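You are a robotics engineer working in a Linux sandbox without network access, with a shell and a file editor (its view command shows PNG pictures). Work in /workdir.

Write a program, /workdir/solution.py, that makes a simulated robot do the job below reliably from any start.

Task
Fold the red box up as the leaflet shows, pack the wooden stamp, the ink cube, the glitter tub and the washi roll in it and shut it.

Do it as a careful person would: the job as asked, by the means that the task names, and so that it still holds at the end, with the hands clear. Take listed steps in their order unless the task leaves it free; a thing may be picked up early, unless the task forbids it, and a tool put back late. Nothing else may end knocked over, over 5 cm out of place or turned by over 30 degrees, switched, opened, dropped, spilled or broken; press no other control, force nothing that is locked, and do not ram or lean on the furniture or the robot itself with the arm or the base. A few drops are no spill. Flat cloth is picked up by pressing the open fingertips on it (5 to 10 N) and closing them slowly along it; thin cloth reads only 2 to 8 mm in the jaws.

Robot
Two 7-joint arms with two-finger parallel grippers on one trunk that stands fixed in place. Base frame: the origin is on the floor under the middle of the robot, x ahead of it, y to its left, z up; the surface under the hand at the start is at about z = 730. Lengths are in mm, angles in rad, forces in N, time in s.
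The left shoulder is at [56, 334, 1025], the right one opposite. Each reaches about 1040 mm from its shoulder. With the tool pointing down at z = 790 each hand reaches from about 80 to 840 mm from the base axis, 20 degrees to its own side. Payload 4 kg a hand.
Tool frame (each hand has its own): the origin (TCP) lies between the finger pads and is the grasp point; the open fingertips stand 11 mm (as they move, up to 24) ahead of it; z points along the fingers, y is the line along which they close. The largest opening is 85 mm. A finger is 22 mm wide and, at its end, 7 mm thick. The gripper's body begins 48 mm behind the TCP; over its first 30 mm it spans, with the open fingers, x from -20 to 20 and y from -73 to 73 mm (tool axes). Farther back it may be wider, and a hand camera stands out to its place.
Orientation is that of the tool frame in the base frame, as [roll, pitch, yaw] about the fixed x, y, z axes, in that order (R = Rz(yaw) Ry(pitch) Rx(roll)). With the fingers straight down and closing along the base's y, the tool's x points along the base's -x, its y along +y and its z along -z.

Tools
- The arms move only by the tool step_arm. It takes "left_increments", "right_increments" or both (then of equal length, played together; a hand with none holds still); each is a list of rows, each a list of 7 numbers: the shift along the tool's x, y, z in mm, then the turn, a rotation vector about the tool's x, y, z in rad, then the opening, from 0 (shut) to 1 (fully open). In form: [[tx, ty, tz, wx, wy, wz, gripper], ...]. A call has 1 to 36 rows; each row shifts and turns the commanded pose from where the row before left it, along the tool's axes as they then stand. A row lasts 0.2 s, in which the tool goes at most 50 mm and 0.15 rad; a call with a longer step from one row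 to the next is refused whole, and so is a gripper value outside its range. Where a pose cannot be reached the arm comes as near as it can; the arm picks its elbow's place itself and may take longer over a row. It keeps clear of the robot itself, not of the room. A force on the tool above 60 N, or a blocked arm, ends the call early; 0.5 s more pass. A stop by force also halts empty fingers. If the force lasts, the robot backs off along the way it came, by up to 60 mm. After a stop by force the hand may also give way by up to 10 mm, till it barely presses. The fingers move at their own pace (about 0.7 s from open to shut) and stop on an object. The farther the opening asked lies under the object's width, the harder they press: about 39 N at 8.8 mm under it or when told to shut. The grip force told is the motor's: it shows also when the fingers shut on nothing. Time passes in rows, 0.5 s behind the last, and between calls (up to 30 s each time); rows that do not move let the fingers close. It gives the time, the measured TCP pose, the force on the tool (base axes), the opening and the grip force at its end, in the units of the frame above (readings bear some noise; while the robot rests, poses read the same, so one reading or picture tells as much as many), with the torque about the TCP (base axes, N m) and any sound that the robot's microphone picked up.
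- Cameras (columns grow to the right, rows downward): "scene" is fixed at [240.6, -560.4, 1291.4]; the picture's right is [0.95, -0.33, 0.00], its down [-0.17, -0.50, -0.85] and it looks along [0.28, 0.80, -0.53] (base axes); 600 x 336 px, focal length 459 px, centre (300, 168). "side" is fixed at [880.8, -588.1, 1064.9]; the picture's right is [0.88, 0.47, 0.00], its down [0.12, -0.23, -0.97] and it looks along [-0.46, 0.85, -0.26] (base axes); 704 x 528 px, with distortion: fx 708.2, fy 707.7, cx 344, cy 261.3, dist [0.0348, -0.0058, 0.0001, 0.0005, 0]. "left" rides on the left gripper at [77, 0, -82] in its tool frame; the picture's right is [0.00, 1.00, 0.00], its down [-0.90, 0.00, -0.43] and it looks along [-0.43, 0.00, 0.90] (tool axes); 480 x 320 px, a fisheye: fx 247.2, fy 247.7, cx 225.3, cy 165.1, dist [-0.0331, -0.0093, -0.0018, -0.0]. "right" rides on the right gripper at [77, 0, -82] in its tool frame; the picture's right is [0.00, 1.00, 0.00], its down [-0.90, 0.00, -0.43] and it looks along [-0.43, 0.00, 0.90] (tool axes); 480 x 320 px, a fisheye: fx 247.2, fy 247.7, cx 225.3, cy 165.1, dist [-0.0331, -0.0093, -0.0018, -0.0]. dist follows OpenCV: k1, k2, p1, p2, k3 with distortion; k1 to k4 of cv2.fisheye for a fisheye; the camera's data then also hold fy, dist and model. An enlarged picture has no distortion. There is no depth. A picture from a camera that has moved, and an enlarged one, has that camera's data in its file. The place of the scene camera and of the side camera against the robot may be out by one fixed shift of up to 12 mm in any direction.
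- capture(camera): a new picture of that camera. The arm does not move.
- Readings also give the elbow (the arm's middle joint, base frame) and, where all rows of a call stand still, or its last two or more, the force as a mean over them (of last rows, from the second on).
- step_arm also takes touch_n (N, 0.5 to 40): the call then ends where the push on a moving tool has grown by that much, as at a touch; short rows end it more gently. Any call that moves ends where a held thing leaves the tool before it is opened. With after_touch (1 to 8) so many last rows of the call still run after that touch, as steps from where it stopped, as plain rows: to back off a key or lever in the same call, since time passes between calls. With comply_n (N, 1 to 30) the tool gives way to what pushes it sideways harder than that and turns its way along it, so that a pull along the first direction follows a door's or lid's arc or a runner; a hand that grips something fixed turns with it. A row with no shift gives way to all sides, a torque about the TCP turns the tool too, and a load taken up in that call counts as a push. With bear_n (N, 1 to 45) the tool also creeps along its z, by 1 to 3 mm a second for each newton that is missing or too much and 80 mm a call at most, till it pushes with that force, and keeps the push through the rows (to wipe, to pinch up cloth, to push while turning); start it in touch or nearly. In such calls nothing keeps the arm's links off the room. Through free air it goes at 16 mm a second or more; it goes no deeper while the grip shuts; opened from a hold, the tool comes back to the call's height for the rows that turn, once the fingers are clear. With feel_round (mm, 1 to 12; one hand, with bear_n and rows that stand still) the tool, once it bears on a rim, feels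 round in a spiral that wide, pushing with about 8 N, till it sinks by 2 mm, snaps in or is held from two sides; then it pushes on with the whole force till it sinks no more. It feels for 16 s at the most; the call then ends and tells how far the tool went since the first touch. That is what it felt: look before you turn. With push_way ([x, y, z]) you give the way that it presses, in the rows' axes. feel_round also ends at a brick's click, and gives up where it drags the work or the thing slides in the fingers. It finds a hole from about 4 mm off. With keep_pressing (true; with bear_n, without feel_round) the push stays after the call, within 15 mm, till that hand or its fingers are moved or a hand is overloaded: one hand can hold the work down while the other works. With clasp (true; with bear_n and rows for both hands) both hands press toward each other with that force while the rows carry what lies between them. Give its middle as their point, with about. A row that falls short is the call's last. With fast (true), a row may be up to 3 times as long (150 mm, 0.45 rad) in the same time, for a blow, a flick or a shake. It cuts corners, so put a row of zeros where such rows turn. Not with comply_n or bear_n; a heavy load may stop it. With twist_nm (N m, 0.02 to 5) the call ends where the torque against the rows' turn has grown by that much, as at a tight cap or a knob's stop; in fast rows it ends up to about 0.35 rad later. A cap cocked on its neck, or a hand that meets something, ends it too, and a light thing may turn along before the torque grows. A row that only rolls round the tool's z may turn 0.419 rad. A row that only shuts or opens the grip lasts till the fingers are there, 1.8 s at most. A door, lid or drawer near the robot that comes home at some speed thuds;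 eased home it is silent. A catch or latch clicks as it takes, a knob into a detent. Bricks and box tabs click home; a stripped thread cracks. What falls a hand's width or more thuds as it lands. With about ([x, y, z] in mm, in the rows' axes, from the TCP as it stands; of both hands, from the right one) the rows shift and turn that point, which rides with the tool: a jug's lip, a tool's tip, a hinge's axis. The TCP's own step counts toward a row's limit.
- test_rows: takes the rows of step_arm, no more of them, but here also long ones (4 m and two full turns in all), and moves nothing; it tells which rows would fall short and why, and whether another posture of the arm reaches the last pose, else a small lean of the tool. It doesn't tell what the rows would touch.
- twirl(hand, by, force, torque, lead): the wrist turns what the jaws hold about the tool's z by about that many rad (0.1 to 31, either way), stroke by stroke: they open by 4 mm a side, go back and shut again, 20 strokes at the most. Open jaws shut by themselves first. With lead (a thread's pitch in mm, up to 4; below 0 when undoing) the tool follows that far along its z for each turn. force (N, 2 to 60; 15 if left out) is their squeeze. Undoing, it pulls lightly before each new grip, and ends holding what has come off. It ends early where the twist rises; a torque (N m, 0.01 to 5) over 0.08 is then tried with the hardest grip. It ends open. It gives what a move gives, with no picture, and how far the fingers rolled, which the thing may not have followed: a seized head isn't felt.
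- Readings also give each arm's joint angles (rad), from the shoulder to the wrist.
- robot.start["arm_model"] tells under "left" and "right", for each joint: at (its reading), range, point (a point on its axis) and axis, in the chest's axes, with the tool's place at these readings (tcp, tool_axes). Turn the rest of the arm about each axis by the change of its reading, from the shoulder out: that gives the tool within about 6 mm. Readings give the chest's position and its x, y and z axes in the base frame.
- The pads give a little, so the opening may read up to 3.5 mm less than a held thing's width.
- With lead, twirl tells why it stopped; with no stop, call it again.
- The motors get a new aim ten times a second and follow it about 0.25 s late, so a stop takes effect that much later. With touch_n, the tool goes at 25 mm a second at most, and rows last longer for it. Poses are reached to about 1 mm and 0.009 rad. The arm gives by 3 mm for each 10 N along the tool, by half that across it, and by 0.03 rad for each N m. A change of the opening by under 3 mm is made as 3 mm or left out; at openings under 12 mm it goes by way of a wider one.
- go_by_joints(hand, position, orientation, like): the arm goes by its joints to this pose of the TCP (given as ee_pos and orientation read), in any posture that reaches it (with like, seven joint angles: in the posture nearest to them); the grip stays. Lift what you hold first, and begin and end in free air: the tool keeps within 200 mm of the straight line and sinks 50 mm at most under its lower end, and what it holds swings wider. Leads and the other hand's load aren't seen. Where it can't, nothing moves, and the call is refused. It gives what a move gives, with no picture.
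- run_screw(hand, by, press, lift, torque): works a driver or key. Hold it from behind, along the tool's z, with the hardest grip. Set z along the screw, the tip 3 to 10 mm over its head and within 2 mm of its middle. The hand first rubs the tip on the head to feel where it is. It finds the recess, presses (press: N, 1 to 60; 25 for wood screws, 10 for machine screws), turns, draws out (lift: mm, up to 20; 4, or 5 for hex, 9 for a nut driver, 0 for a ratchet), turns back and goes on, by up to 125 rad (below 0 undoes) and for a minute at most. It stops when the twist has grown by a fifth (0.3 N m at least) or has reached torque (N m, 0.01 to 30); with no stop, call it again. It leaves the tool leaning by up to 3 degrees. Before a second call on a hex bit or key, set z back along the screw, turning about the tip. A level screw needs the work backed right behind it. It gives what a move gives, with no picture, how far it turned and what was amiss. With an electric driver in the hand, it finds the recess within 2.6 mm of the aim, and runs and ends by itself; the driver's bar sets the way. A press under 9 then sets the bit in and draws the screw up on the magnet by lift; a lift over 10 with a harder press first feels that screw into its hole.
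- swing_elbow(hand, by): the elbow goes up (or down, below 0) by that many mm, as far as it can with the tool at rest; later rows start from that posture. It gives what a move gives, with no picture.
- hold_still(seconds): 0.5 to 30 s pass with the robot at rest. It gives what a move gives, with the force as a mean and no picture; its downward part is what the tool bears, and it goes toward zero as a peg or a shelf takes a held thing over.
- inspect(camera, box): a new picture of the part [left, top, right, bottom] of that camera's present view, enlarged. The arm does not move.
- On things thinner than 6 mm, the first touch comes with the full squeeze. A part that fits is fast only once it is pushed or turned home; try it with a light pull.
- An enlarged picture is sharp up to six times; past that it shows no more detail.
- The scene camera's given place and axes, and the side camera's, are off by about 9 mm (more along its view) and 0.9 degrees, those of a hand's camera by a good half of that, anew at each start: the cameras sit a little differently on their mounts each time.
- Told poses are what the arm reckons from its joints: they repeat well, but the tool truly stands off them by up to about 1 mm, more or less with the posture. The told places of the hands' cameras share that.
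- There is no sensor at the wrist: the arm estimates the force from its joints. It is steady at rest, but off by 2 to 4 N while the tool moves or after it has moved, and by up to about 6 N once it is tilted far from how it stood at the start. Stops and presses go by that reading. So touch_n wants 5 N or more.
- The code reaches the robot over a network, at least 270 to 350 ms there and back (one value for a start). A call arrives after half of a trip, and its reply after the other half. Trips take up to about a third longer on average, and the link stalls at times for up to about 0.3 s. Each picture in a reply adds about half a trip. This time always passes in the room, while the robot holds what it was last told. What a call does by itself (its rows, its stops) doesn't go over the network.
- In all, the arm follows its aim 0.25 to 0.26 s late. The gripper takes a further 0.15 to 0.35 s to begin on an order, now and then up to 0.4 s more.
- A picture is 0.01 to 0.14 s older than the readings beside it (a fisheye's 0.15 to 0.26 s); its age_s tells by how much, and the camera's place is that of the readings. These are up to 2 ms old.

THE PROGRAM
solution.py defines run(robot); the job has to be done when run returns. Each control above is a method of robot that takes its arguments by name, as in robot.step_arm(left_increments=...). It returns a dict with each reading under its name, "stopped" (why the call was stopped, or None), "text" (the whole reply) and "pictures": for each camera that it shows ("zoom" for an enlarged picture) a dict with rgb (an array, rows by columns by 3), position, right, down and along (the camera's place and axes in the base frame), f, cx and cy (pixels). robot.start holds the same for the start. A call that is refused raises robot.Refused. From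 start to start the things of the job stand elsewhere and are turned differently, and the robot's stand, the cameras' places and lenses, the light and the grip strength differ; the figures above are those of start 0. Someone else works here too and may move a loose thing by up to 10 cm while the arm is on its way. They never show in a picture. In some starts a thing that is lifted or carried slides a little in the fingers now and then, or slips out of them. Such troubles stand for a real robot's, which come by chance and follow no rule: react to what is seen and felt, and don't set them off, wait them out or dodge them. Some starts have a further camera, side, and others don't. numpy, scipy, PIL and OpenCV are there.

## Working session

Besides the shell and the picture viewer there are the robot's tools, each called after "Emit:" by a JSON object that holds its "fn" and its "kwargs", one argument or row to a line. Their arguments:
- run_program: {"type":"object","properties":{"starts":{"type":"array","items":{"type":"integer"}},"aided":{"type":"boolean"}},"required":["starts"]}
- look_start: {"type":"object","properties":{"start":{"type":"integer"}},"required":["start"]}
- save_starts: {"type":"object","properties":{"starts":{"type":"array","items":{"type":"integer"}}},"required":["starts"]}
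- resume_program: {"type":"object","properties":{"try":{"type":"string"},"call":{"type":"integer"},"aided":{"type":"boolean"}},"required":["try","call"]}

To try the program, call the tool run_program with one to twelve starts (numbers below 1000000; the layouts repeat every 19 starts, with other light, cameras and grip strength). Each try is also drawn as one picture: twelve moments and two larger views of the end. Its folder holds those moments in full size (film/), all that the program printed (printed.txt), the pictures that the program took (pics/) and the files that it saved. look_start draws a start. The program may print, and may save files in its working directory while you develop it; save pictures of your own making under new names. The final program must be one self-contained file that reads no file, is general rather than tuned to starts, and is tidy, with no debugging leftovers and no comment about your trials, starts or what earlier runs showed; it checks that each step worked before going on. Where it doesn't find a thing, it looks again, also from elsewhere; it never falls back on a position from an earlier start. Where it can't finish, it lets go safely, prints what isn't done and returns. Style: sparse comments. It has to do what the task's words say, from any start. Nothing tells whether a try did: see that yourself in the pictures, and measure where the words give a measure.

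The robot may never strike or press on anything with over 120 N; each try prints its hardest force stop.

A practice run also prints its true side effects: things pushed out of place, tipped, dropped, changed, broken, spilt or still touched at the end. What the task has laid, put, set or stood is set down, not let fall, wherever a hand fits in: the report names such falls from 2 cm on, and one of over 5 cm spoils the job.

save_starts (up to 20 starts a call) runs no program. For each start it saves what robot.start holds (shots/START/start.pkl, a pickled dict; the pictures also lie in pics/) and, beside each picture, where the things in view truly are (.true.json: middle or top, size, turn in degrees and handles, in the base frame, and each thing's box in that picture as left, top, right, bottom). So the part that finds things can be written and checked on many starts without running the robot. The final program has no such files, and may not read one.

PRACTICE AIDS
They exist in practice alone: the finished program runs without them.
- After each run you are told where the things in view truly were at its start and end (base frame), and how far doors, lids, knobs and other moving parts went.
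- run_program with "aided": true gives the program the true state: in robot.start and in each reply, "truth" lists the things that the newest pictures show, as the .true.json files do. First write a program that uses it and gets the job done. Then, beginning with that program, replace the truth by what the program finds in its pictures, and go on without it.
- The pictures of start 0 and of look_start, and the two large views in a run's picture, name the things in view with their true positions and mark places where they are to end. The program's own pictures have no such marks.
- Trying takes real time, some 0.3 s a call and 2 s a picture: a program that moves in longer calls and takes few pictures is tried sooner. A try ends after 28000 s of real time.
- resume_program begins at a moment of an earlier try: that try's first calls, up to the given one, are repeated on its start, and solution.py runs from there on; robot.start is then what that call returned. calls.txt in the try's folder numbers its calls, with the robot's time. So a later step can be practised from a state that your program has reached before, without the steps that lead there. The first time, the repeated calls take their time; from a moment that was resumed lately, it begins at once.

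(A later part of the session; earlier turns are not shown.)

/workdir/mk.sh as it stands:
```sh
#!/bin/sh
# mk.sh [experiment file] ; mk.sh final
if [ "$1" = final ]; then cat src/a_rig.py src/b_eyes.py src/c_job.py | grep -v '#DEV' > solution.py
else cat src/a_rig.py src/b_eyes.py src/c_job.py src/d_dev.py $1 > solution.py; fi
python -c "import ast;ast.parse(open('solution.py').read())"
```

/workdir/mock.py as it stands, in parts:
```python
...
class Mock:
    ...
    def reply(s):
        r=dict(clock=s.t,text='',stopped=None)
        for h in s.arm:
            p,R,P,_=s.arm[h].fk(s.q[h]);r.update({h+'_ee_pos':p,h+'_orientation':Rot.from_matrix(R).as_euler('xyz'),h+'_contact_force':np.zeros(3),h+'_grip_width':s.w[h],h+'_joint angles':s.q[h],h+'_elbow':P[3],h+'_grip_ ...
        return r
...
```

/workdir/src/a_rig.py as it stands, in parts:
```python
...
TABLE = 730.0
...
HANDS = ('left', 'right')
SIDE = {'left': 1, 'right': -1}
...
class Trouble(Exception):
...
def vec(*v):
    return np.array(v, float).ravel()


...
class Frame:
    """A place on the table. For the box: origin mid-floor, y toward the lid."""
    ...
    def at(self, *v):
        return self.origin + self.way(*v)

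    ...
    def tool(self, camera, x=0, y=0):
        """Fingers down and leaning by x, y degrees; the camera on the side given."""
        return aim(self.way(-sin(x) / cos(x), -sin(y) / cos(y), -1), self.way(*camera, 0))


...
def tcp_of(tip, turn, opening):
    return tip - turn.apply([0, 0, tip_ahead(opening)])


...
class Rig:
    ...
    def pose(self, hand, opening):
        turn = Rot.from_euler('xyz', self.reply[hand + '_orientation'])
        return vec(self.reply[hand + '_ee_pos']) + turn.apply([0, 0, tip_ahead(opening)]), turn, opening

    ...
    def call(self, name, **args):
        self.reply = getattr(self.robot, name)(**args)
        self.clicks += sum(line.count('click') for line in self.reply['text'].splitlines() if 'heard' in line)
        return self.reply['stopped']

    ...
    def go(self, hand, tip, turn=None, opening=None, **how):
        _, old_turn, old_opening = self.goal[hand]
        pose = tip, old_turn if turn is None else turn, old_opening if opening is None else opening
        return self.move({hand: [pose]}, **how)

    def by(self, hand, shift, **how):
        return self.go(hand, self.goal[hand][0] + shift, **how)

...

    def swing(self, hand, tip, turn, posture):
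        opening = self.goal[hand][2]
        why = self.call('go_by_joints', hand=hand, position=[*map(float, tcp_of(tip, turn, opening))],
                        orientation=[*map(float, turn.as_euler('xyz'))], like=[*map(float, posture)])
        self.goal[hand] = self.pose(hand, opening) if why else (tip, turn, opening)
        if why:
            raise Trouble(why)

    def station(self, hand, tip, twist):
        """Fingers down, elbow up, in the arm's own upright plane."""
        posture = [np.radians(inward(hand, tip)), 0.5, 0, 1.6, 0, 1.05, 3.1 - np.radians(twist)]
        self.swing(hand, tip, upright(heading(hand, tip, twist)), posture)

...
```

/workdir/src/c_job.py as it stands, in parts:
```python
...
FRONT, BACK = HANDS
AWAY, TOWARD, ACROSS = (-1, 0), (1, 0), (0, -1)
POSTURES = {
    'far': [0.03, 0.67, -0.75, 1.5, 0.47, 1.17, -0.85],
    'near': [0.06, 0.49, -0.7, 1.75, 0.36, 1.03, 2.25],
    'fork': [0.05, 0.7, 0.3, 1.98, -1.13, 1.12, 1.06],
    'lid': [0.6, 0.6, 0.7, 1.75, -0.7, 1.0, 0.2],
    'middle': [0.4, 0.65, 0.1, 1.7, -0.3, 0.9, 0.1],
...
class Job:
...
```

Emit:
{"fn": "resume_program", "kwargs": {
  "try": "063_start100",
  "call": 196
}}

```text
start 100: the program ran to its end; ended at 512 s after 1 calls; force stops 0; side effects: none; picture: runs/064_start100/film.png
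truly, at the start (base frame, mm): red box middle [518.0, 168.0, 731.0], turned 144.0 degrees; wooden stamp middle [641.0, -62.0, 740.0], turned -87.0 degrees; red box inside top [517.0, 167.0, 733.0], turned 144.0 degrees; ink cube middle [730.0, 20.0, 739.0], turned 74.0 degrees; glitter tub middle [731.0, 115.0, 741.0], turned -92.0 degrees; washi roll middle [772.0, 246.0, 740.0], turned 168.0 degrees; red box left lid wing middle [485.0, -41.0, 731.0], turned to 0.0 degrees (shut 90.0, open 0.0); red box left back ear middle [548.0, 29.0, 731.0], turned to 0.0 degrees (shut 90.0, open 0.0); red box lid middle [409.0, 17.0, 731.0], turned to -0.0 degrees (shut 90.0, open 0.0); red box lid flap middle [359.0, -53.0, 731.0], turned to 0.0 degrees (shut 90.0, open 0.0); red box back wall middle [462.0, 90.0, 731.0], turned to -0.0 degrees (shut 90.0, open 0.0); red box left side middle [603.0, 106.0, 731.0], turned to -0.0 degrees (shut 90.0, open 0.0); red box right front ear middle [489.0, 309.0, 731.0], turned to -0.0 degrees (shut 90.0, open 0.0); red box inner wall middle [605.0, 290.0, 731.0], turned to 0.0 degrees (shut 90.0, open 0.0); red box wall top middle [589.0, 268.0, 731.0], turned to -0.0 degrees (shut 90.0, open 0.0); red box right lid wing middle [330.0, 70.0, 731.0], turned to 0.0 degrees (shut 90.0, open 0.0)
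truly, at the end (base frame, mm): red box middle [528.0, -45.0, 732.0], turned -180.0 degrees; wooden stamp middle [654.0, -340.0, 740.0], turned -116.0 degrees; red box inside top [528.0, -46.0, 733.0], turned -180.0 degrees; ink cube middle [730.0, 20.0, 739.0], turned 74.0 degrees; glitter tub middle [731.0, 115.0, 741.0], turned -92.0 degrees; washi roll middle [772.0, 246.0, 740.0], turned 168.0 degrees; red box wall top middle [528.0, 24.0, 780.0], turned to 90.2 degrees (shut 90.0, open 0.0); red box inner wall middle [528.0, 20.0, 756.0], turned to 89.0 degrees (shut 90.0, open 0.0); red box front wall middle [528.0, 27.0, 756.0], turned to 89.4 degrees (shut 90.0, open 0.0); red box right front ear middle [475.0, 24.0, 756.0], turned to 89.6 degrees (shut 90.0, open 0.0); red box left front ear middle [580.0, 24.0, 756.0], turned to 89.6 degrees (shut 90.0, open 0.0); red box lid middle [529.0, -231.0, 731.0], turned to 0.0 degrees (shut 90.0, open 0.0); red box right back ear middle [474.0, -112.0, 756.0], turned to 91.2 degrees (shut 90.0, open 0.0); red box left back ear middle [583.0, -113.0, 756.0], turned to 89.3 degrees (shut 90.0, open 0.0); red box back wall middle [529.0, -140.0, 731.0], turned to -0.0 degrees (shut 90.0, open 0.0); red box right side middle [446.0, -45.0, 756.0], turned to 89.5 degrees (shut 90.0, open 0.0)
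truly, parts that move: red box left lid wing turns from 90 (shut) to 0 (open) degrees: 0 at the start, 0 to 0 on the way, 0 at the end; red box left back ear turns from 90 (shut) to 0 (open) degrees: 0 at the start, -27.2 to 150.1 on the way, 89.3 at the end; red box lid turns from 90 (shut) to 0 (open) degrees: -0 at the start, -0 to -0 on the way, 0 at the end; red box lid flap turns from 90 (shut) to 0 (open) degrees: 0 at the start, 0 to 0 on the way, 0 at the end; red box back wall turns from 90 (shut) to 0 (open) degrees: -0 at the start, -0.3 to -0 on the way, -0 at the end; red box left side turns from 90 (shut) to 0 (open) degrees: -0 at the start, -0 to 145.9 on the way, 89.5 at the end; red box right front ear turns from 90 (shut) to 0 (open) degrees: -0 at the start, -27.1 to 148.9 on the way, 89.6 at the end; red box inner wall turns from 90 (shut) to 0 (open) degrees: 0 at the start, 0 to 128.6 on the way, 89 at the end

 start ('left', [527.0, 17.0, 904.0], [-3.14, 0.0, 0.0], [0.94, 0.78, 0.68, 1.29, -0.48, 1.24, -0.25], [243.0, 93.0, 1321.0]) ('right', [530.0, -285.0, 900.0], [2.72, 0.0, -3.13], [-0.78, 0.87, -1.09, 1.63, 0.39, 1.0, 2.84], [280.0, -559.0, 1301.0])
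[]

 direct OK ('left', [527.0, 17.0, 904.0], [-3.14, 0.0, 0.0], [0.94, 0.78, 0.68, 1.29, -0.48, 1.24, -0.25], [243.0, 93.0, 1321.0]) ('right', [528.0, -192.0, 902.0], [-2.79, 0.0, 0.0], [0.4, 0.58, 0.51, 1.69, -0.72, 1.08, 0.44], [277.0, -245.0, 1375.0])
```

```bash
cd /workdir && cp -r src old/src_063 && python - <<'EOF'
import re
p='src/a_rig.py';s=open(p).read()
old=s[s.index("    def swing(self"):s.index("    def station(self")]
new='''    def by_joints(self, hand, tip, turn, posture):
        opening = self.goal[hand][2]
        try:
            why = self.call('go_by_joints', hand=hand, position=[*map(float, tcp_of(tip, turn, opening))],
                            orientation=[*map(float, turn.as_euler('xyz'))], like=[*map(float, posture)])
        except self.robot.Refused as refusal:
            print('<refused', hand, tip, refusal, end='> ')  #DEV
            return False
        self.goal[hand] = self.pose(hand, opening) if why else (tip, turn, opening)
        if why:
            raise Trouble(why)
        return True

    def swing(self, hand, tip, turn, posture):
        """Goes by the joints; where no way is found, by way of places farther out on the hand's own side."""
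        if self.by_joints(hand, tip, turn, posture):
            return
        home = vec(400, SIDE[hand] * 360, TABLE + 280)
        for share in (0.5, 1):
            here = self.goal[hand][0]
            self.go(hand, here + (home - here) * share)
            if self.by_joints(hand, tip + (home - tip) * share, turn, posture):
                if not self.by_joints(hand, tip, turn, posture):
                    self.go(hand, tip)
                return
        raise Trouble(f'the {hand} arm finds no way')

'''
s=s.replace(old,new).replace("except self.robot.Refused as refusal:\n            print('<refused', hand, tip, refusal, end='> ')  #DEV","except self.robot.Refused:\n            print('<refused', hand, tip, end='> ')  #DEV")
open(p,'w').write(s)
EOF
cat > exp/sw2.py <<'EOF'

def run(robot):
    j=Job(robot);rig=j.rig
    box=j.box=Frame(527.7,-45.7,180.6)
    def show(t):
        r=rig.reply
        print('\n',t,*[(h,np.round(r[h+'_ee_pos']).tolist(),np.round(r[h+'_joint angles'],2).tolist()) for h in HANDS])
    start=rig.goal[BACK];q0=rig.reply[BACK+'_joint angles']
    for k,dy in enumerate((0,0,10,10,10,10)):
        rig.by(FRONT,vec(0,-dy,0))
        print('\ntrial',k,dy)
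        rig.swing(BACK, box.at(0, 140, 150), box.tool(AWAY, 0, 20), POSTURES['lid'])
        show('there')
        rig.swing(BACK, start[0], start[1], q0)
        show('back')
EOF
./mk.sh exp/sw2.py
```

```text
(no output)
```

Emit:
{"fn": "resume_program", "kwargs": {
  "try": "063_start100",
  "call": 196
}}

```text
start 100: the program ran to its end; ended at 604 s after 18 calls; force stops 0; side effects: none; picture: runs/065_start100/film.png
truly, at the start (base frame, mm): red box middle [518.0, 168.0, 731.0], turned 144.0 degrees; wooden stamp middle [641.0, -62.0, 740.0], turned -87.0 degrees; red box inside top [517.0, 167.0, 733.0], turned 144.0 degrees; ink cube middle [730.0, 20.0, 739.0], turned 74.0 degrees; glitter tub middle [731.0, 115.0, 741.0], turned -92.0 degrees; washi roll middle [772.0, 246.0, 740.0], turned 168.0 degrees; red box left lid wing middle [485.0, -41.0, 731.0], turned to 0.0 degrees (shut 90.0, open 0.0); red box left back ear middle [548.0, 29.0, 731.0], turned to 0.0 degrees (shut 90.0, open 0.0); red box lid middle [409.0, 17.0, 731.0], turned to -0.0 degrees (shut 90.0, open 0.0); red box lid flap middle [359.0, -53.0, 731.0], turned to 0.0 degrees (shut 90.0, open 0.0); red box back wall middle [462.0, 90.0, 731.0], turned to -0.0 degrees (shut 90.0, open 0.0); red box left side middle [603.0, 106.0, 731.0], turned to -0.0 degrees (shut 90.0, open 0.0); red box right front ear middle [489.0, 309.0, 731.0], turned to -0.0 degrees (shut 90.0, open 0.0); red box inner wall middle [605.0, 290.0, 731.0], turned to 0.0 degrees (shut 90.0, open 0.0); red box wall top middle [589.0, 268.0, 731.0], turned to -0.0 degrees (shut 90.0, open 0.0); red box right lid wing middle [330.0, 70.0, 731.0], turned to 0.0 degrees (shut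 90.0, open 0.0)
truly, at the end (base frame, mm): red box middle [528.0, -45.0, 732.0], turned -180.0 degrees; wooden stamp middle [654.0, -340.0, 740.0], turned -116.0 degrees; red box inside top [528.0, -46.0, 733.0], turned -180.0 degrees; ink cube middle [730.0, 20.0, 739.0], turned 74.0 degrees; glitter tub middle [731.0, 115.0, 741.0], turned -92.0 degrees; washi roll middle [772.0, 246.0, 740.0], turned 168.0 degrees; red box wall top middle [528.0, 24.0, 780.0], turned to 90.2 degrees (shut 90.0, open 0.0); red box inner wall middle [528.0, 20.0, 756.0], turned to 89.0 degrees (shut 90.0, open 0.0); red box front wall middle [528.0, 27.0, 756.0], turned to 89.4 degrees (shut 90.0, open 0.0); red box right front ear middle [475.0, 24.0, 756.0], turned to 89.6 degrees (shut 90.0, open 0.0); red box left side middle [610.0, -44.0, 756.0], turned to 89.5 degrees (shut 90.0, open 0.0); red box right side middle [446.0, -45.0, 756.0], turned to 89.5 degrees (shut 90.0, open 0.0); red box lid flap middle [529.0, -317.0, 732.0], turned to 0.0 degrees (shut 90.0, open 0.0); red box lid middle [529.0, -231.0, 731.0], turned to 0.0 degrees (shut 90.0, open 0.0); red box right back ear middle [474.0, -112.0, 756.0], turned to 91.2 degrees (shut 90.0, open 0.0); red box left back ear middle [583.0, -113.0, 756.0], turned to 89.3 degrees (shut 90.0, open 0.0)
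truly, parts that move: red box left lid wing turns from 90 (shut) to 0 (open) degrees: 0 at the start, 0 to 0 on the way, 0 at the end; red box left back ear turns from 90 (shut) to 0 (open) degrees: 0 at the start, 0 to 89.3 on the way, 89.3 at the end; red box lid turns from 90 (shut) to 0 (open) degrees: -0 at the start, -0 to -0 on the way, 0 at the end; red box lid flap turns from 90 (shut) to 0 (open) degrees: 0 at the start, 0 to 0 on the way, 0 at the end; red box back wall turns from 90 (shut) to 0 (open) degrees: -0 at the start, -0 to -0 on the way, -0 at the end; red box left side turns from 90 (shut) to 0 (open) degrees: -0 at the start, -0 to 89.5 on the way, 89.5 at the end; red box right front ear turns from 90 (shut) to 0 (open) degrees: -0 at the start, -0 to 89.6 on the way, 89.6 at the end; red box inner wall turns from 90 (shut) to 0 (open) degrees: 0 at the start, 0 to 89 on the way, 89 at the end

trial 0 0

 there ('left', [527.0, 17.0, 904.0], [0.94, 0.78, 0.68, 1.29, -0.48, 1.24, -0.25]) ('right', [529.0, -194.0, 902.0], [0.4, 0.58, 0.51, 1.68, -0.72, 1.08, 0.45])

 back ('left', [527.0, 17.0, 904.0], [0.94, 0.78, 0.68, 1.29, -0.48, 1.24, -0.25]) ('right', [530.0, -285.0, 901.0], [-0.78, 0.87, -1.09, 1.63, 0.39, 1.01, 2.84])

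trial 1 0

 there ('left', [527.0, 17.0, 904.0], [0.94, 0.78, 0.68, 1.29, -0.48, 1.24, -0.25]) ('right', [529.0, -193.0, 902.0], [0.4, 0.59, 0.52, 1.68, -0.73, 1.09, 0.46])

 back ('left', [527.0, 17.0, 904.0], [0.94, 0.78, 0.68, 1.29, -0.48, 1.24, -0.25]) ('right', [531.0, -285.0, 900.0], [-0.78, 0.87, -1.09, 1.63, 0.39, 1.0, 2.84])

trial 2 10

 there ('left', [527.0, 6.0, 904.0], [0.94, 0.79, 0.67, 1.27, -0.48, 1.25, -0.27]) ('right', [529.0, -193.0, 902.0], [0.4, 0.58, 0.51, 1.69, -0.72, 1.08, 0.45])

 back ('left', [527.0, 7.0, 904.0], [0.94, 0.79, 0.67, 1.27, -0.48, 1.25, -0.27]) ('right', [531.0, -286.0, 901.0], [-0.78, 0.87, -1.09, 1.63, 0.39, 1.0, 2.84])

trial 3 10

 there ('left', [527.0, -3.0, 905.0], [0.95, 0.8, 0.67, 1.24, -0.49, 1.26, -0.29]) ('right', [529.0, -193.0, 902.0], [0.4, 0.59, 0.53, 1.68, -0.73, 1.09, 0.47])

 back ('left', [527.0, -3.0, 905.0], [0.95, 0.8, 0.67, 1.24, -0.49, 1.26, -0.29]) ('right', [531.0, -286.0, 900.0], [-0.78, 0.87, -1.08, 1.63, 0.38, 1.0, 2.85])

trial 4 10

 there ('left', [527.0, -13.0, 904.0], [0.96, 0.82, 0.66, 1.22, -0.49, 1.27, -0.31]) ('right', [529.0, -194.0, 902.0], [0.4, 0.59, 0.53, 1.69, -0.73, 1.09, 0.46])

 back ('left', [527.0, -13.0, 904.0], [0.96, 0.82, 0.66, 1.22, -0.49, 1.27, -0.31]) ('right', [530.0, -286.0, 900.0], [-0.78, 0.87, -1.09, 1.63, 0.39, 1.0, 2.84])

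trial 5 10

 there ('left', [528.0, -23.0, 904.0], [0.96, 0.83, 0.66, 1.18, -0.49, 1.29, -0.33]) ('right', [529.0, -193.0, 902.0], [0.4, 0.58, 0.52, 1.68, -0.72, 1.08, 0.45])

 back ('left', [528.0, -23.0, 904.0], [0.96, 0.83, 0.66, 1.18, -0.49, 1.29, -0.33]) ('right', [530.0, -285.0, 900.0], [-0.78, 0.86, -1.08, 1.63, 0.38, 1.0, 2.85])
```

```bash
cd /workdir && grep -c go_by_joints runs/063_start100/calls.txt; tail -8 runs/063_start100/calls.txt; ls runs/063_start100 runs/063_start100/pics | tail -20; cat > exp/sw3.py <<'EOF'

def run(robot):
    j=Job(robot);rig=j.rig
    start=rig.goal[BACK];q0=rig.reply[BACK+'_joint angles']
    rng=np.random.default_rng(1)
    for k in range(40):
        box=j.box=Frame(528+rng.normal()*1.5,-45.5+rng.normal()*1.5,180.3+rng.normal()*0.7)
        t=rig.reply['clock']
        rig.swing(BACK, box.at(0, 140, 150), box.tool(AWAY, 0, 20), POSTURES['lid'])
        print(k,'%.1f'%(rig.reply['clock']-t),np.round(rig.reply[BACK+'_joint angles'],1)[[0,2,6]].tolist(),end='; ')
        rig.swing(BACK, start[0], start[1], q0)
EOF
./mk.sh exp/sw3.py
```

```text
19
193 499.0 s hold_still
194 500.6 s step_arm
195 502.2 s step_arm
196 503.8 s step_arm
197 505.7 s step_arm
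198 506.9 s step_arm
199 508.4 s step_arm
200 509.6 s step_arm
166_left.json
166_left.png
167_right.json
167_right.png
172_left.json
172_left.png
173_right.json
173_right.png
177_left.json
177_left.png
179_right.json
179_right.png
190_left.json
190_left.png
191_right.json
191_right.png
223_left.json
223_left.png
224_right.json
224_right.png
```

Emit:
{"fn": "resume_program", "kwargs": {
  "try": "063_start100",
  "call": 196
}}

```text
start 100: the program ran to its end; ended at 1139 s after 83 calls; force stops 0; side effects: none; picture: runs/066_start100/film.png
truly, at the start (base frame, mm): red box middle [518.0, 168.0, 731.0], turned 144.0 degrees; wooden stamp middle [641.0, -62.0, 740.0], turned -87.0 degrees; red box inside top [517.0, 167.0, 733.0], turned 144.0 degrees; ink cube middle [730.0, 20.0, 739.0], turned 74.0 degrees; glitter tub middle [731.0, 115.0, 741.0], turned -92.0 degrees; washi roll middle [772.0, 246.0, 740.0], turned 168.0 degrees; red box left lid wing middle [485.0, -41.0, 731.0], turned to 0.0 degrees (shut 90.0, open 0.0); red box left back ear middle [548.0, 29.0, 731.0], turned to 0.0 degrees (shut 90.0, open 0.0); red box lid middle [409.0, 17.0, 731.0], turned to -0.0 degrees (shut 90.0, open 0.0); red box lid flap middle [359.0, -53.0, 731.0], turned to 0.0 degrees (shut 90.0, open 0.0); red box back wall middle [462.0, 90.0, 731.0], turned to -0.0 degrees (shut 90.0, open 0.0); red box left side middle [603.0, 106.0, 731.0], turned to -0.0 degrees (shut 90.0, open 0.0); red box right front ear middle [489.0, 309.0, 731.0], turned to -0.0 degrees (shut 90.0, open 0.0); red box inner wall middle [605.0, 290.0, 731.0], turned to 0.0 degrees (shut 90.0, open 0.0); red box wall top middle [589.0, 268.0, 731.0], turned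 to -0.0 degrees (shut 90.0, open 0.0); red box right lid wing middle [330.0, 70.0, 731.0], turned to 0.0 degrees (shut 90.0, open 0.0)
truly, at the end (base frame, mm): red box middle [528.0, -45.0, 732.0], turned -180.0 degrees; wooden stamp middle [654.0, -340.0, 740.0], turned -116.0 degrees; red box inside top [528.0, -46.0, 733.0], turned -180.0 degrees; ink cube middle [730.0, 20.0, 739.0], turned 74.0 degrees; glitter tub middle [731.0, 115.0, 741.0], turned -92.0 degrees; washi roll middle [772.0, 246.0, 740.0], turned 168.0 degrees; red box wall top middle [528.0, 24.0, 780.0], turned to 90.2 degrees (shut 90.0, open 0.0); red box inner wall middle [528.0, 20.0, 756.0], turned to 89.0 degrees (shut 90.0, open 0.0); red box front wall middle [528.0, 27.0, 756.0], turned to 89.4 degrees (shut 90.0, open 0.0); red box right front ear middle [475.0, 24.0, 756.0], turned to 89.6 degrees (shut 90.0, open 0.0); red box lid flap middle [529.0, -317.0, 732.0], turned to 0.0 degrees (shut 90.0, open 0.0); red box lid middle [529.0, -231.0, 731.0], turned to 0.0 degrees (shut 90.0, open 0.0); red box right side middle [446.0, -45.0, 756.0], turned to 89.5 degrees (shut 90.0, open 0.0); red box left side middle [610.0, -44.0, 756.0], turned to 89.5 degrees (shut 90.0, open 0.0); red box left lid wing middle [624.0, -233.0, 732.0], turned to 0.0 degrees (shut 90.0, open 0.0); red box right lid wing middle [434.0, -234.0, 732.0], turned to 0.0 degrees (shut 90.0, open 0.0)
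truly, parts that move: red box left lid wing turns from 90 (shut) to 0 (open) degrees: 0 at the start, 0 to 0 on the way, 0 at the end; red box left back ear turns from 90 (shut) to 0 (open) degrees: 0 at the start, 0 to 89.3 on the way, 89.3 at the end; red box lid turns from 90 (shut) to 0 (open) degrees: -0 at the start, -0 to -0 on the way, 0 at the end; red box lid flap turns from 90 (shut) to 0 (open) degrees: 0 at the start, 0 to 0 on the way, 0 at the end; red box back wall turns from 90 (shut) to 0 (open) degrees: -0 at the start, -0 to -0 on the way, -0 at the end; red box left side turns from 90 (shut) to 0 (open) degrees: -0 at the start, -0 to 89.5 on the way, 89.5 at the end; red box right front ear turns from 90 (shut) to 0 (open) degrees: -0 at the start, -0 to 89.6 on the way, 89.6 at the end; red box inner wall turns from 90 (shut) to 0 (open) degrees: 0 at the start, 0 to 89 on the way, 89 at the end
0 7.8 [0.4, 0.5, 0.4]; 1 7.9 [0.4, 0.5, 0.5]; 2 7.8 [0.4, 0.5, 0.4]; 3 7.8 [0.4, 0.5, 0.5]; <refused right [ 530.4 -275.8  879.1]> 4 7.9 [0.4, 0.5, 0.5]; 5 7.8 [0.4, 0.5, 0.5]; 6 7.8 [0.4, 0.5, 0.4]; 7 7.9 [0.4, 0.5, 0.5]; 8 7.9 [0.4, 0.5, 0.5]; 9 7.8 [0.4, 0.5, 0.4]; 10 7.8 [0.4, 0.5, 0.4]; 11 7.8 [0.4, 0.5, 0.5]; 12 7.9 [0.4, 0.5, 0.5]; 13 7.9 [0.4, 0.5, 0.4]; 14 7.8 [0.4, 0.5, 0.5]; 15 8.0 [0.4, 0.5, 0.4]; 16 7.8 [0.4, 0.5, 0.4]; 17 8.1 [0.4, 0.5, 0.4]; 18 7.9 [0.4, 0.5, 0.5]; 19 7.9 [0.4, 0.5, 0.5]; 20 8.0 [0.4, 0.5, 0.4]; 21 7.8 [0.4, 0.5, 0.5]; 22 7.9 [0.4, 0.5, 0.4]; 23 7.9 [0.4, 0.5, 0.4]; 24 7.9 [0.4, 0.5, 0.5]; 25 8.1 [0.4, 0.5, 0.4]; 26 7.8 [0.4, 0.5, 0.5]; 27 7.9 [0.4, 0.5, 0.4]; 28 7.9 [0.4, 0.5, 0.4]; 29 7.8 [0.4, 0.5, 0.4]; 30 7.9 [0.4, 0.5, 0.5]; 31 7.9 [0.4, 0.5, 0.4]; 32 7.9 [0.4, 0.5, 0.4]; 33 8.2 [0.4, 0.5, 0.5]; 34 7.8 [0.4, 0.5, 0.5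]; 35 8.0 [0.4, 0.5, 0.4]; 36 7.9 [0.4, 0.5, 0.4]; 37 7.8 [0.4, 0.5, 0.5]; 38 8.0 [0.4, 0.5, 0.5]; 39 7.8 [0.4, 0.5, 0.5];
```

```bash
cd /workdir && ./mk.sh final && grep -n "DEV\|print(" solution.py && sed -n 200,520p src/c_job.py
```

```text
1414:        print('The box is folded, packed and shut.')
1416:        print(f'Stopped: {trouble}. Not done:', '; '.join(name for name, _ in steps))
1420:        print('The hands could not be drawn clear:', trouble)
        for height in (90, 40):
            rig.move({hand: [above(height)]})
            seen |= self.notice([self.eyes.snap(hand)], doubt=0.56)
            if np.linalg.norm(self.things[name].origin - spot) > 25:
                return None
            twist, lean, width = self.grasp_for(name, hand, twist)
        if name not in seen:
            return None
        rig.move({hand: [above(30)]}, step=10)
        if rig.move({hand: [above(0)]}, step=5, touch_n=12):
            for opening in (width - 5, width - 13, 15):
                rig.go(hand, above(0)[0], opening=opening)
                rig.wait(0.5)
                rig.laden = rig.holds(hand)
                if rig.laden:
                    break
        self.note('gripped', name[:3], hand[0], twist, lean, width, rig.width(hand), rig.reply[hand + '_grip_force'])  #DEV
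        if rig.laden and rig.by(hand, UP * 35, step=10):
            return twist, lean
        rig.laden = False
        rig.grip(hand, width + 28)
        return None

    def fetch(self, name, hand):
        """As pick; a thing that wasn't there to be taken is looked for."""
        held = self.pick(name, hand)
        self.found_anew = None if held else name
        if not held:
            self.search([name])
        return held

    def set_down(self, name, hand, spot, play):
        """Sets the thing down and sees it stand there; one that slipped out on the way is looked for."""
        rig = self.rig
        for force in (9, 20):
            if rig.holds(hand) and rig.tip(hand)[2] > spot[2] + 17:
                rig.go(hand, spot + UP * 6, step=5, touch_n=force)
        self.note('down', rig.width(hand), rig.tip(hand) - spot)  #DEV
        rig.laden, arrived = False, rig.holds(hand)
        if arrived:
            rig.go(hand, rig.tip(hand), opening=min(85, rig.width(hand) + play))
            rig.wait(0.5)
            self.things[name] = Frame(*spot[:2], 0)
            rig.by(hand, rig.goal[hand][1].apply([0, 0, -25]), step=8)
            rig.by(hand, rig.goal[hand][1].apply([0, 0, -85]))
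        if not (arrived and self.notice([self.eyes.snap(hand)], [name], 0.48)):
            rig.rise(hand, 200)
            rig.grip(hand, 85)
            self.search([name])

    def parking_for(self, name, path):
        thing = self.things[name].origin
        grid = np.stack(np.meshgrid(np.arange(self.bench.x - 70, 661, 15), np.arange(-520, 361, 15), TABLE), -1)
        grid = grid.reshape(-1, 3)
        for other, t in self.things.items():
            if other != name:
                grid = grid[np.linalg.norm(grid - t.origin, axis=1) > 85]
        options = [(np.linalg.norm(p - thing) + 3 * max(0, max(stretch(h, p), stretch(h, thing)) - 670), h, p)
                   for h in HANDS for p in grid[room(path, grid) > 50]
                   if stretch(h, p) < 690 and stretch(h, thing) < 780]
        # With no room on the left, the left hand puts it where the right hand can take it on.
        options += [(1000 + np.linalg.norm(p - self.box.at(0, 190, 0)), 'left', p)
                    for p in grid if max(stretch(h, p) for h in HANDS) < 660 < stretch('right', thing)]
        if not options:
            raise Trouble(f'there is no free place for the {name}')
        return min(options, key=lambda option: option[0])[1:]

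    def in_the_way(self, path):
        return [n for n, t in self.things.items() if room(path, t.origin) < np.mean(KINDS[n][:2]) / 2 + 9]

    def clear_way(self):
        for _ in range(14):
            path = drag_plan(self.box, self.bench, self.nearest)[0]
            name = min(self.in_the_way(path), key=lambda n: self.things[n].y, default=None)
            if not name:
                return
            hand, spot = self.parking_for(name, path)
            self.note('park', name, hand, self.things[name].origin, spot)  #DEV
            held = self.fetch(name, hand)
            if held:
                twist, lean = held
                self.rig.carry(hand, [spot + UP * 43], (twist, np.clip(twist, 25, 335)), lean)
                self.set_down(name, hand, spot, 24)
        raise Trouble('the table could not be cleared')

    def put_in(self, name, hand, twist, lean):
        rig, box, points = self.rig, self.box, self.obstacles(name)

        def facing(x, y, bearing):
            twists = [twist_of(hand, self.box.at(x, y, 0), self.box.yaw + bearing + a) for a in (0, 180)]
            return min(twists, key=lambda t: abs(t - twist))

        def margin(slot):
            tip = box.at(*slot[:2], 9)
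            turn = upright(heading(hand, tip, facing(*slot)), lean)
            _, y, z = box.local(tip + turn.apply([102, 0, -98]))
            camera_over_lid = z - (y - 66)
            gap = clearance(tip, turn, rig.width(hand) + 10, points, max(KINDS[name]) / 2)
            spare_reach = -overreach(hand, tip - turn.apply([0, 0, 110]), turn)
            return min(1, camera_over_lid, spare_reach, gap - 4 * (slot not in SLOTS))
        *slot, bearing = max(SLOTS + SPARE_SLOTS, key=margin)
        self.note('slot', vec(slot), bearing, facing(*slot, bearing), margin((*slot, bearing)))  #DEV
        here, stops = box.local(rig.tip(hand)), []
        if here[1] > 80:
            side = 180 if here[0] > 100 else -180
            stops = [box.at(max(side, here[0], key=abs), here[1], 43), box.at(side, 40, 43)]
            here = vec(side, 40)
        stops += [box.at(*np.clip(here[:2], -135, 135), 72), box.at(*slot, 72)]
        if rig.carry(hand, stops, (twist, facing(*slot, bearing)), lean):
            twist = facing(*slot, bearing)
            self.locate()
            rig.carry(hand, [self.box.at(*slot, 72)], (twist, facing(*slot, bearing)), lean)
        self.set_down(name, hand, self.box.at(*slot, CARD), 10)

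    def pack(self):
        for _ in range(12):
            out = [n for n, t in self.things.items() if (abs(self.box.local(t.origin)[:2]) > [72, 62]).any()]
            if not out:
                return
            name = min(out, key=lambda n: self.things[n].y)
            hand = min(HANDS, key=lambda h: stretch(h, self.things[name].origin))
            held = self.fetch(name, hand)
            if held:
                self.put_in(name, hand, *held)
            self.locate()
        raise Trouble('not packed: the ' + ', the '.join(out))

    # ------------------------------------------------------------ laying the blank

    def drag(self):
        rig = self.rig
        path, hand, leg = drag_plan(self.box, self.bench, self.nearest)
        self.rest(HANDS[hand == 'left'])
        rig.rise(hand, 200)
        spot, bearing = leg[0]
        rig.station(hand, spot + UP * 200, twist_of(hand, spot, bearing))
        rig.go(hand, spot + UP * 130, opening=85)
        seen = self.box
        self.notice(self.locate())
        if (np.linalg.norm(self.box.origin - seen.origin) > 8 or abs(wrap(self.box.yaw - seen.yaw)) > 2
                or self.in_the_way(path)):
            return
        end = path[len(leg) - 1]
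        self.note('drag', hand[0], seen.local(spot)[1], wrap(bearing - seen.yaw), vec(end.x, end.y, end.yaw))  #DEV
        leg.append((leg[-1][0] + 4 * unit(leg[-1][0] - leg[-2][0]), leg[-1][1]))
        rig.move({hand: [(spot + UP * z, upright(bearing), 85) for z in (40, 8)]}, step=20)
        rig.go(hand, spot - UP * 7, step=4)
        rig.move({hand: [(p - UP * 7, upright(b), 85) for p, b in leg]}, step=14)
        rig.ease(hand, 185)
        self.box = end
        self.locate()

    def lay_blank(self):
        for tries in range(20):
            slack = 1 + tries / 10
            if (np.linalg.norm(self.box.origin - self.bench.origin) < 12 * slack
                    and abs(wrap(self.box.yaw - 180)) < 2.5 * slack):
                self.bench = self.box
            self.clear_way()
            if self.bench is self.box:
                return
            self.drag()
        raise Trouble('the blank could not be laid straight')

    def calibrate(self):
        """Views of the flat blank from all sides tell how the cameras sit on their mounts."""
        rig, views = self.rig, []
        for twists in ((310, 310), (215, 195), (45, 45)):
            for h in sorted(HANDS, key=lambda h: SIDE[h] * (rig.goal[h][0][1] + 100)):
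                rig.rise(h, 200)
                rig.station(h, self.box.at(0, 55 - SIDE[h] * 145, 200), twists[h == BACK])
            views += self.look()
        rig.swing(FRONT, self.box.at(-60, -100, 180), self.box.tool(AWAY), POSTURES['far'])
        rig.swing(BACK, self.box.at(80, 120, 180), self.box.tool(TOWARD), POSTURES['near'])
        rig.move({FRONT: [(self.box.at(-60, -60, 120), self.box.tool(AWAY), 0)],
                  BACK: [(self.box.at(148, 100, 120), self.box.tool(TOWARD), 0)]})
        fit = self.eyes.box(views + self.look(), self.box, [self.folds], {}, calibrating=True)
        return fit and fit.support > 0.75

    def prepare(self):
        for _ in range(3):
            self.lay_blank()
            laid, calibrated = self.box, self.calibrate()
            self.notice(self.locate())
            if calibrated and np.linalg.norm(self.box.origin - laid.origin) < 20 and not self.in_the_way([self.box]):
                return
        raise Trouble('the blank does not lie still')

    # ------------------------------------------------------------ folding

    def edgewise(self, turn, out):
        return abs(turn.apply([1, 0, 0]) @ self.box.way(*out, 0)) > 0.7

    def pry(self, hand, edge, out, turn, length, angle, follow=False):
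        """Lifts a flat panel by its cut edge; returns the hinge as felt.

        One corner of the fingers raises the edge by friction, then the other corner rolls in under it.
        To follow the edge, the fingers lean over it and keep pushing it toward its hinge.
        """
        rig = self.rig
        half, wide = (11, 7.5) if self.edgewise(turn, out) else (7.5, 11)
        for squeeze in (8, 10, 7, 12):
            rim, way = self.box.at(*edge, 0), self.box.way(*out, 0)
            along = self.box.way(0, SIDE[hand], 0) if out[0] else self.box.way(-1, 0, 0)

            def pose(point, a=0):
                under = np.interp(a, [3, 11], [0, 2.4])
                fade = np.radians(ramp(a - 25 * follow, 65, 40))
                roll = fade * np.degrees(np.arcsin(under / wide))
                yaw = fade * np.interp(a, [11, 15], [7, -4])
                lean = fade * (-38 * ramp(a, 20, 60) if follow else 10 * ramp(a, 15, 27))
                tilt = (Rot.from_rotvec(np.cross(way, along) * yaw) * Rot.from_rotvec(np.cross(UP, way) * lean)
                        * Rot.from_rotvec(np.cross(along, UP) * roll))
                return point + tilt.apply(way * half - UP * under), tilt * turn, 0
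            start = rim + way * 10
            rig.move({hand: [pose(start + UP * 60), pose(start + UP * 5)]})
            depth = squeeze + 1
            rig.move({hand: [pose(start - UP), pose(rim - UP - way * depth)]}, step=5)
            for _ in range(3):
                missing = squeeze - rig.give(hand) @ way
                if missing < 0.7:
                    break
                depth += max(2, missing * 1.4)
                rig.move({hand: [pose(rim - UP - way * depth)]}, step=4)
            hinge = rim + way * (rig.give(hand) @ way - depth - 1 - length)
            radius = length - squeeze

            def arc(angles):
                rig.move({hand: [pose(hinge + way * radius * cos(a)
                                      + UP * (radius * sin(a) + np.interp(a, [0, 15, 90], [-1, 1, 2])), a)
                                 for a in angles]})
            arc([2, 4, 6, 8, 10, 11.5, 13, 15, 18, 21, 24])
            self.note('pry', (hinge - rim) @ way + length, rig.give(hand) @ way)  #DEV
            self.peek()  #DEV
            if rig.give(hand) @ way > 2.5:
                arc(np.linspace(30, angle, int(angle / 6) - 4))
                return hinge
            rig.by(hand, way * 20 + UP * 5)
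            rig.by(hand, UP * 60)
            self.locate()
        raise Trouble('a panel could not be lifted')

    def crease(self, hand, key, edge, out, turn, length, angle, rests):
        """Folds a panel well past the angle at which it is to rest, since the card springs back."""
        rig = self.rig
        half, wide = (11, 11) if self.edgewise(turn, out) else (7.5, 13)
        scale = length / 48
        for last in (angle, angle + 4, angle + 8):
            way = self.box.way(*out, 0)
            if self.folds[key] < 15:
                centre = self.pry(hand, edge, out, turn, length, 85) + way * half
                path = [scale * r * (way * cos(a) + UP * sin(a)) for a, r in ((70, 42), (55, 43), (40, 46), (30, 58))]
            else:
                centre = self.box.at(*edge, 0) + way * (half - length)
                path = [way * (length + 14) + UP * 70]

            def pushing(a):
                if a < 90:
                    return way * (wide - half + length * cos(a)) + UP * max(3, length * sin(a) - 10)
                return way * (length - 10) * cos(a) + UP * (1.3 + (length - 10) * sin(a))
            path += [way * (length + 14) + UP * 8 * scale, *map(pushing, np.linspace(25, last, 14))]
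            rig.move({hand: [(centre + shift, turn, 0) for shift in path]})
            self.peek()  #DEV
            rig.wait(10)
            path = [*map(pushing, np.linspace(last, 55, 9)), way * 35 + UP * 90]
            rig.move({hand: [(centre + shift, turn, 0) for shift in path]})
            if self.stays(key, rests):
                return
        if self.folds[key] < rests - 25:
            raise Trouble(f'a {key[0]} does not stay up')

    def fold_sides(self):
        rig = self.rig
        for s, (worker, holder) in ((1, (BACK, FRONT)), (-1, (FRONT, BACK))):
            box = self.box
            turn, leaning = box.tool(CAMERA[worker]), box.tool(CAMERA[holder], -s * 14)
            rig.move({worker: [(box.at(s * 148, 0, 90), turn, 0)], holder: [(box.at(-s * 41, 0, 90), leaning, 0)]})
            self.locate()
            rig.press(holder, self.box.at(-s * 41, 0, 0), leaning, 19)
            self.crease(worker, ('side', s), (s * 129.5, 0), (s, 0), turn, 48, 154, 86)
            rig.ease(holder, 60)

    def fold_ear(self, hand, turn, s, end, angle):
        rig, key = self.rig, ('back ear' if end > 0 else 'front ear', s)

        def pushing(a, z=14):
            gap = 1.3 + 12 * abs(cos(a)) + 12 * abs(sin(a))
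            x, y = 86 - 38 * sin(a) + gap * cos(a), 68 + 38 * cos(a) + gap * sin(a)
            return self.box.at(s * x, end * y, z), turn, 0
        for last in (angle, angle + 4, angle + 8):
            rig.move({hand: [pushing(-49, 90)] + [pushing(a) for a in np.r_[-49:70:7, 70:last:7j]]})
            self.peek()  #DEV
            rig.wait(10)
            rig.move({hand: [pushing(a) for a in np.linspace(last, 45, 8)] + [pushing(45, 90)]})
            if self.stays(key, 87):
                return
        if self.folds[key] < 62:
            raise Trouble('an ear does not stay in')

    def fold_ears(self):
        rig = self.rig
        rig.move({FRONT: [(self.box.at(-60, -100, 120), rig.goal[FRONT][1], 0)],
                  BACK: [(self.box.at(100, 110, 120), rig.goal[BACK][1], 0)]})
        for end, (worker, holder), angle in ((1, (BACK, FRONT), 153), (-1, (FRONT, BACK), 150)):
            self.locate()
            turn, leaning = self.box.tool(CAMERA[worker], 0, end * 8), self.box.tool(CAMERA[holder], 0, -end * 20)
            rig.move({worker: [(self.box.at(100, end * 110, 90), turn, 0)],
                      holder: [(self.box.at(0, -end * 28, 90), leaning, 0)]})
            rig.press(holder, self.box.at(0, -end * 28, 0), leaning, 14)
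            self.locate()
            for s in (1, -1):
                self.fold_ear(worker, turn, s, end, angle)
            rig.ease(holder, 60)

    def fold_inner_wall(self):
        """Gives the inner wall a first bend. A push along it makes its own crease yield, not the wall top's."""
        rig, box, turn = self.rig, self.box, self.box.tool(ACROSS)
        hinge = self.pry(FRONT, (0, -172), (0, -1), turn, 49, 135, follow=True)
        rig.wait(1)
        rig.move({FRONT: [(hinge + box.way(0, -11 - r * cos(a), r * sin(a)), turn, 0)
                          for a, r in ((120, 42), (100, 44), (80, 48), (60, 58), (50, 85))]})
```

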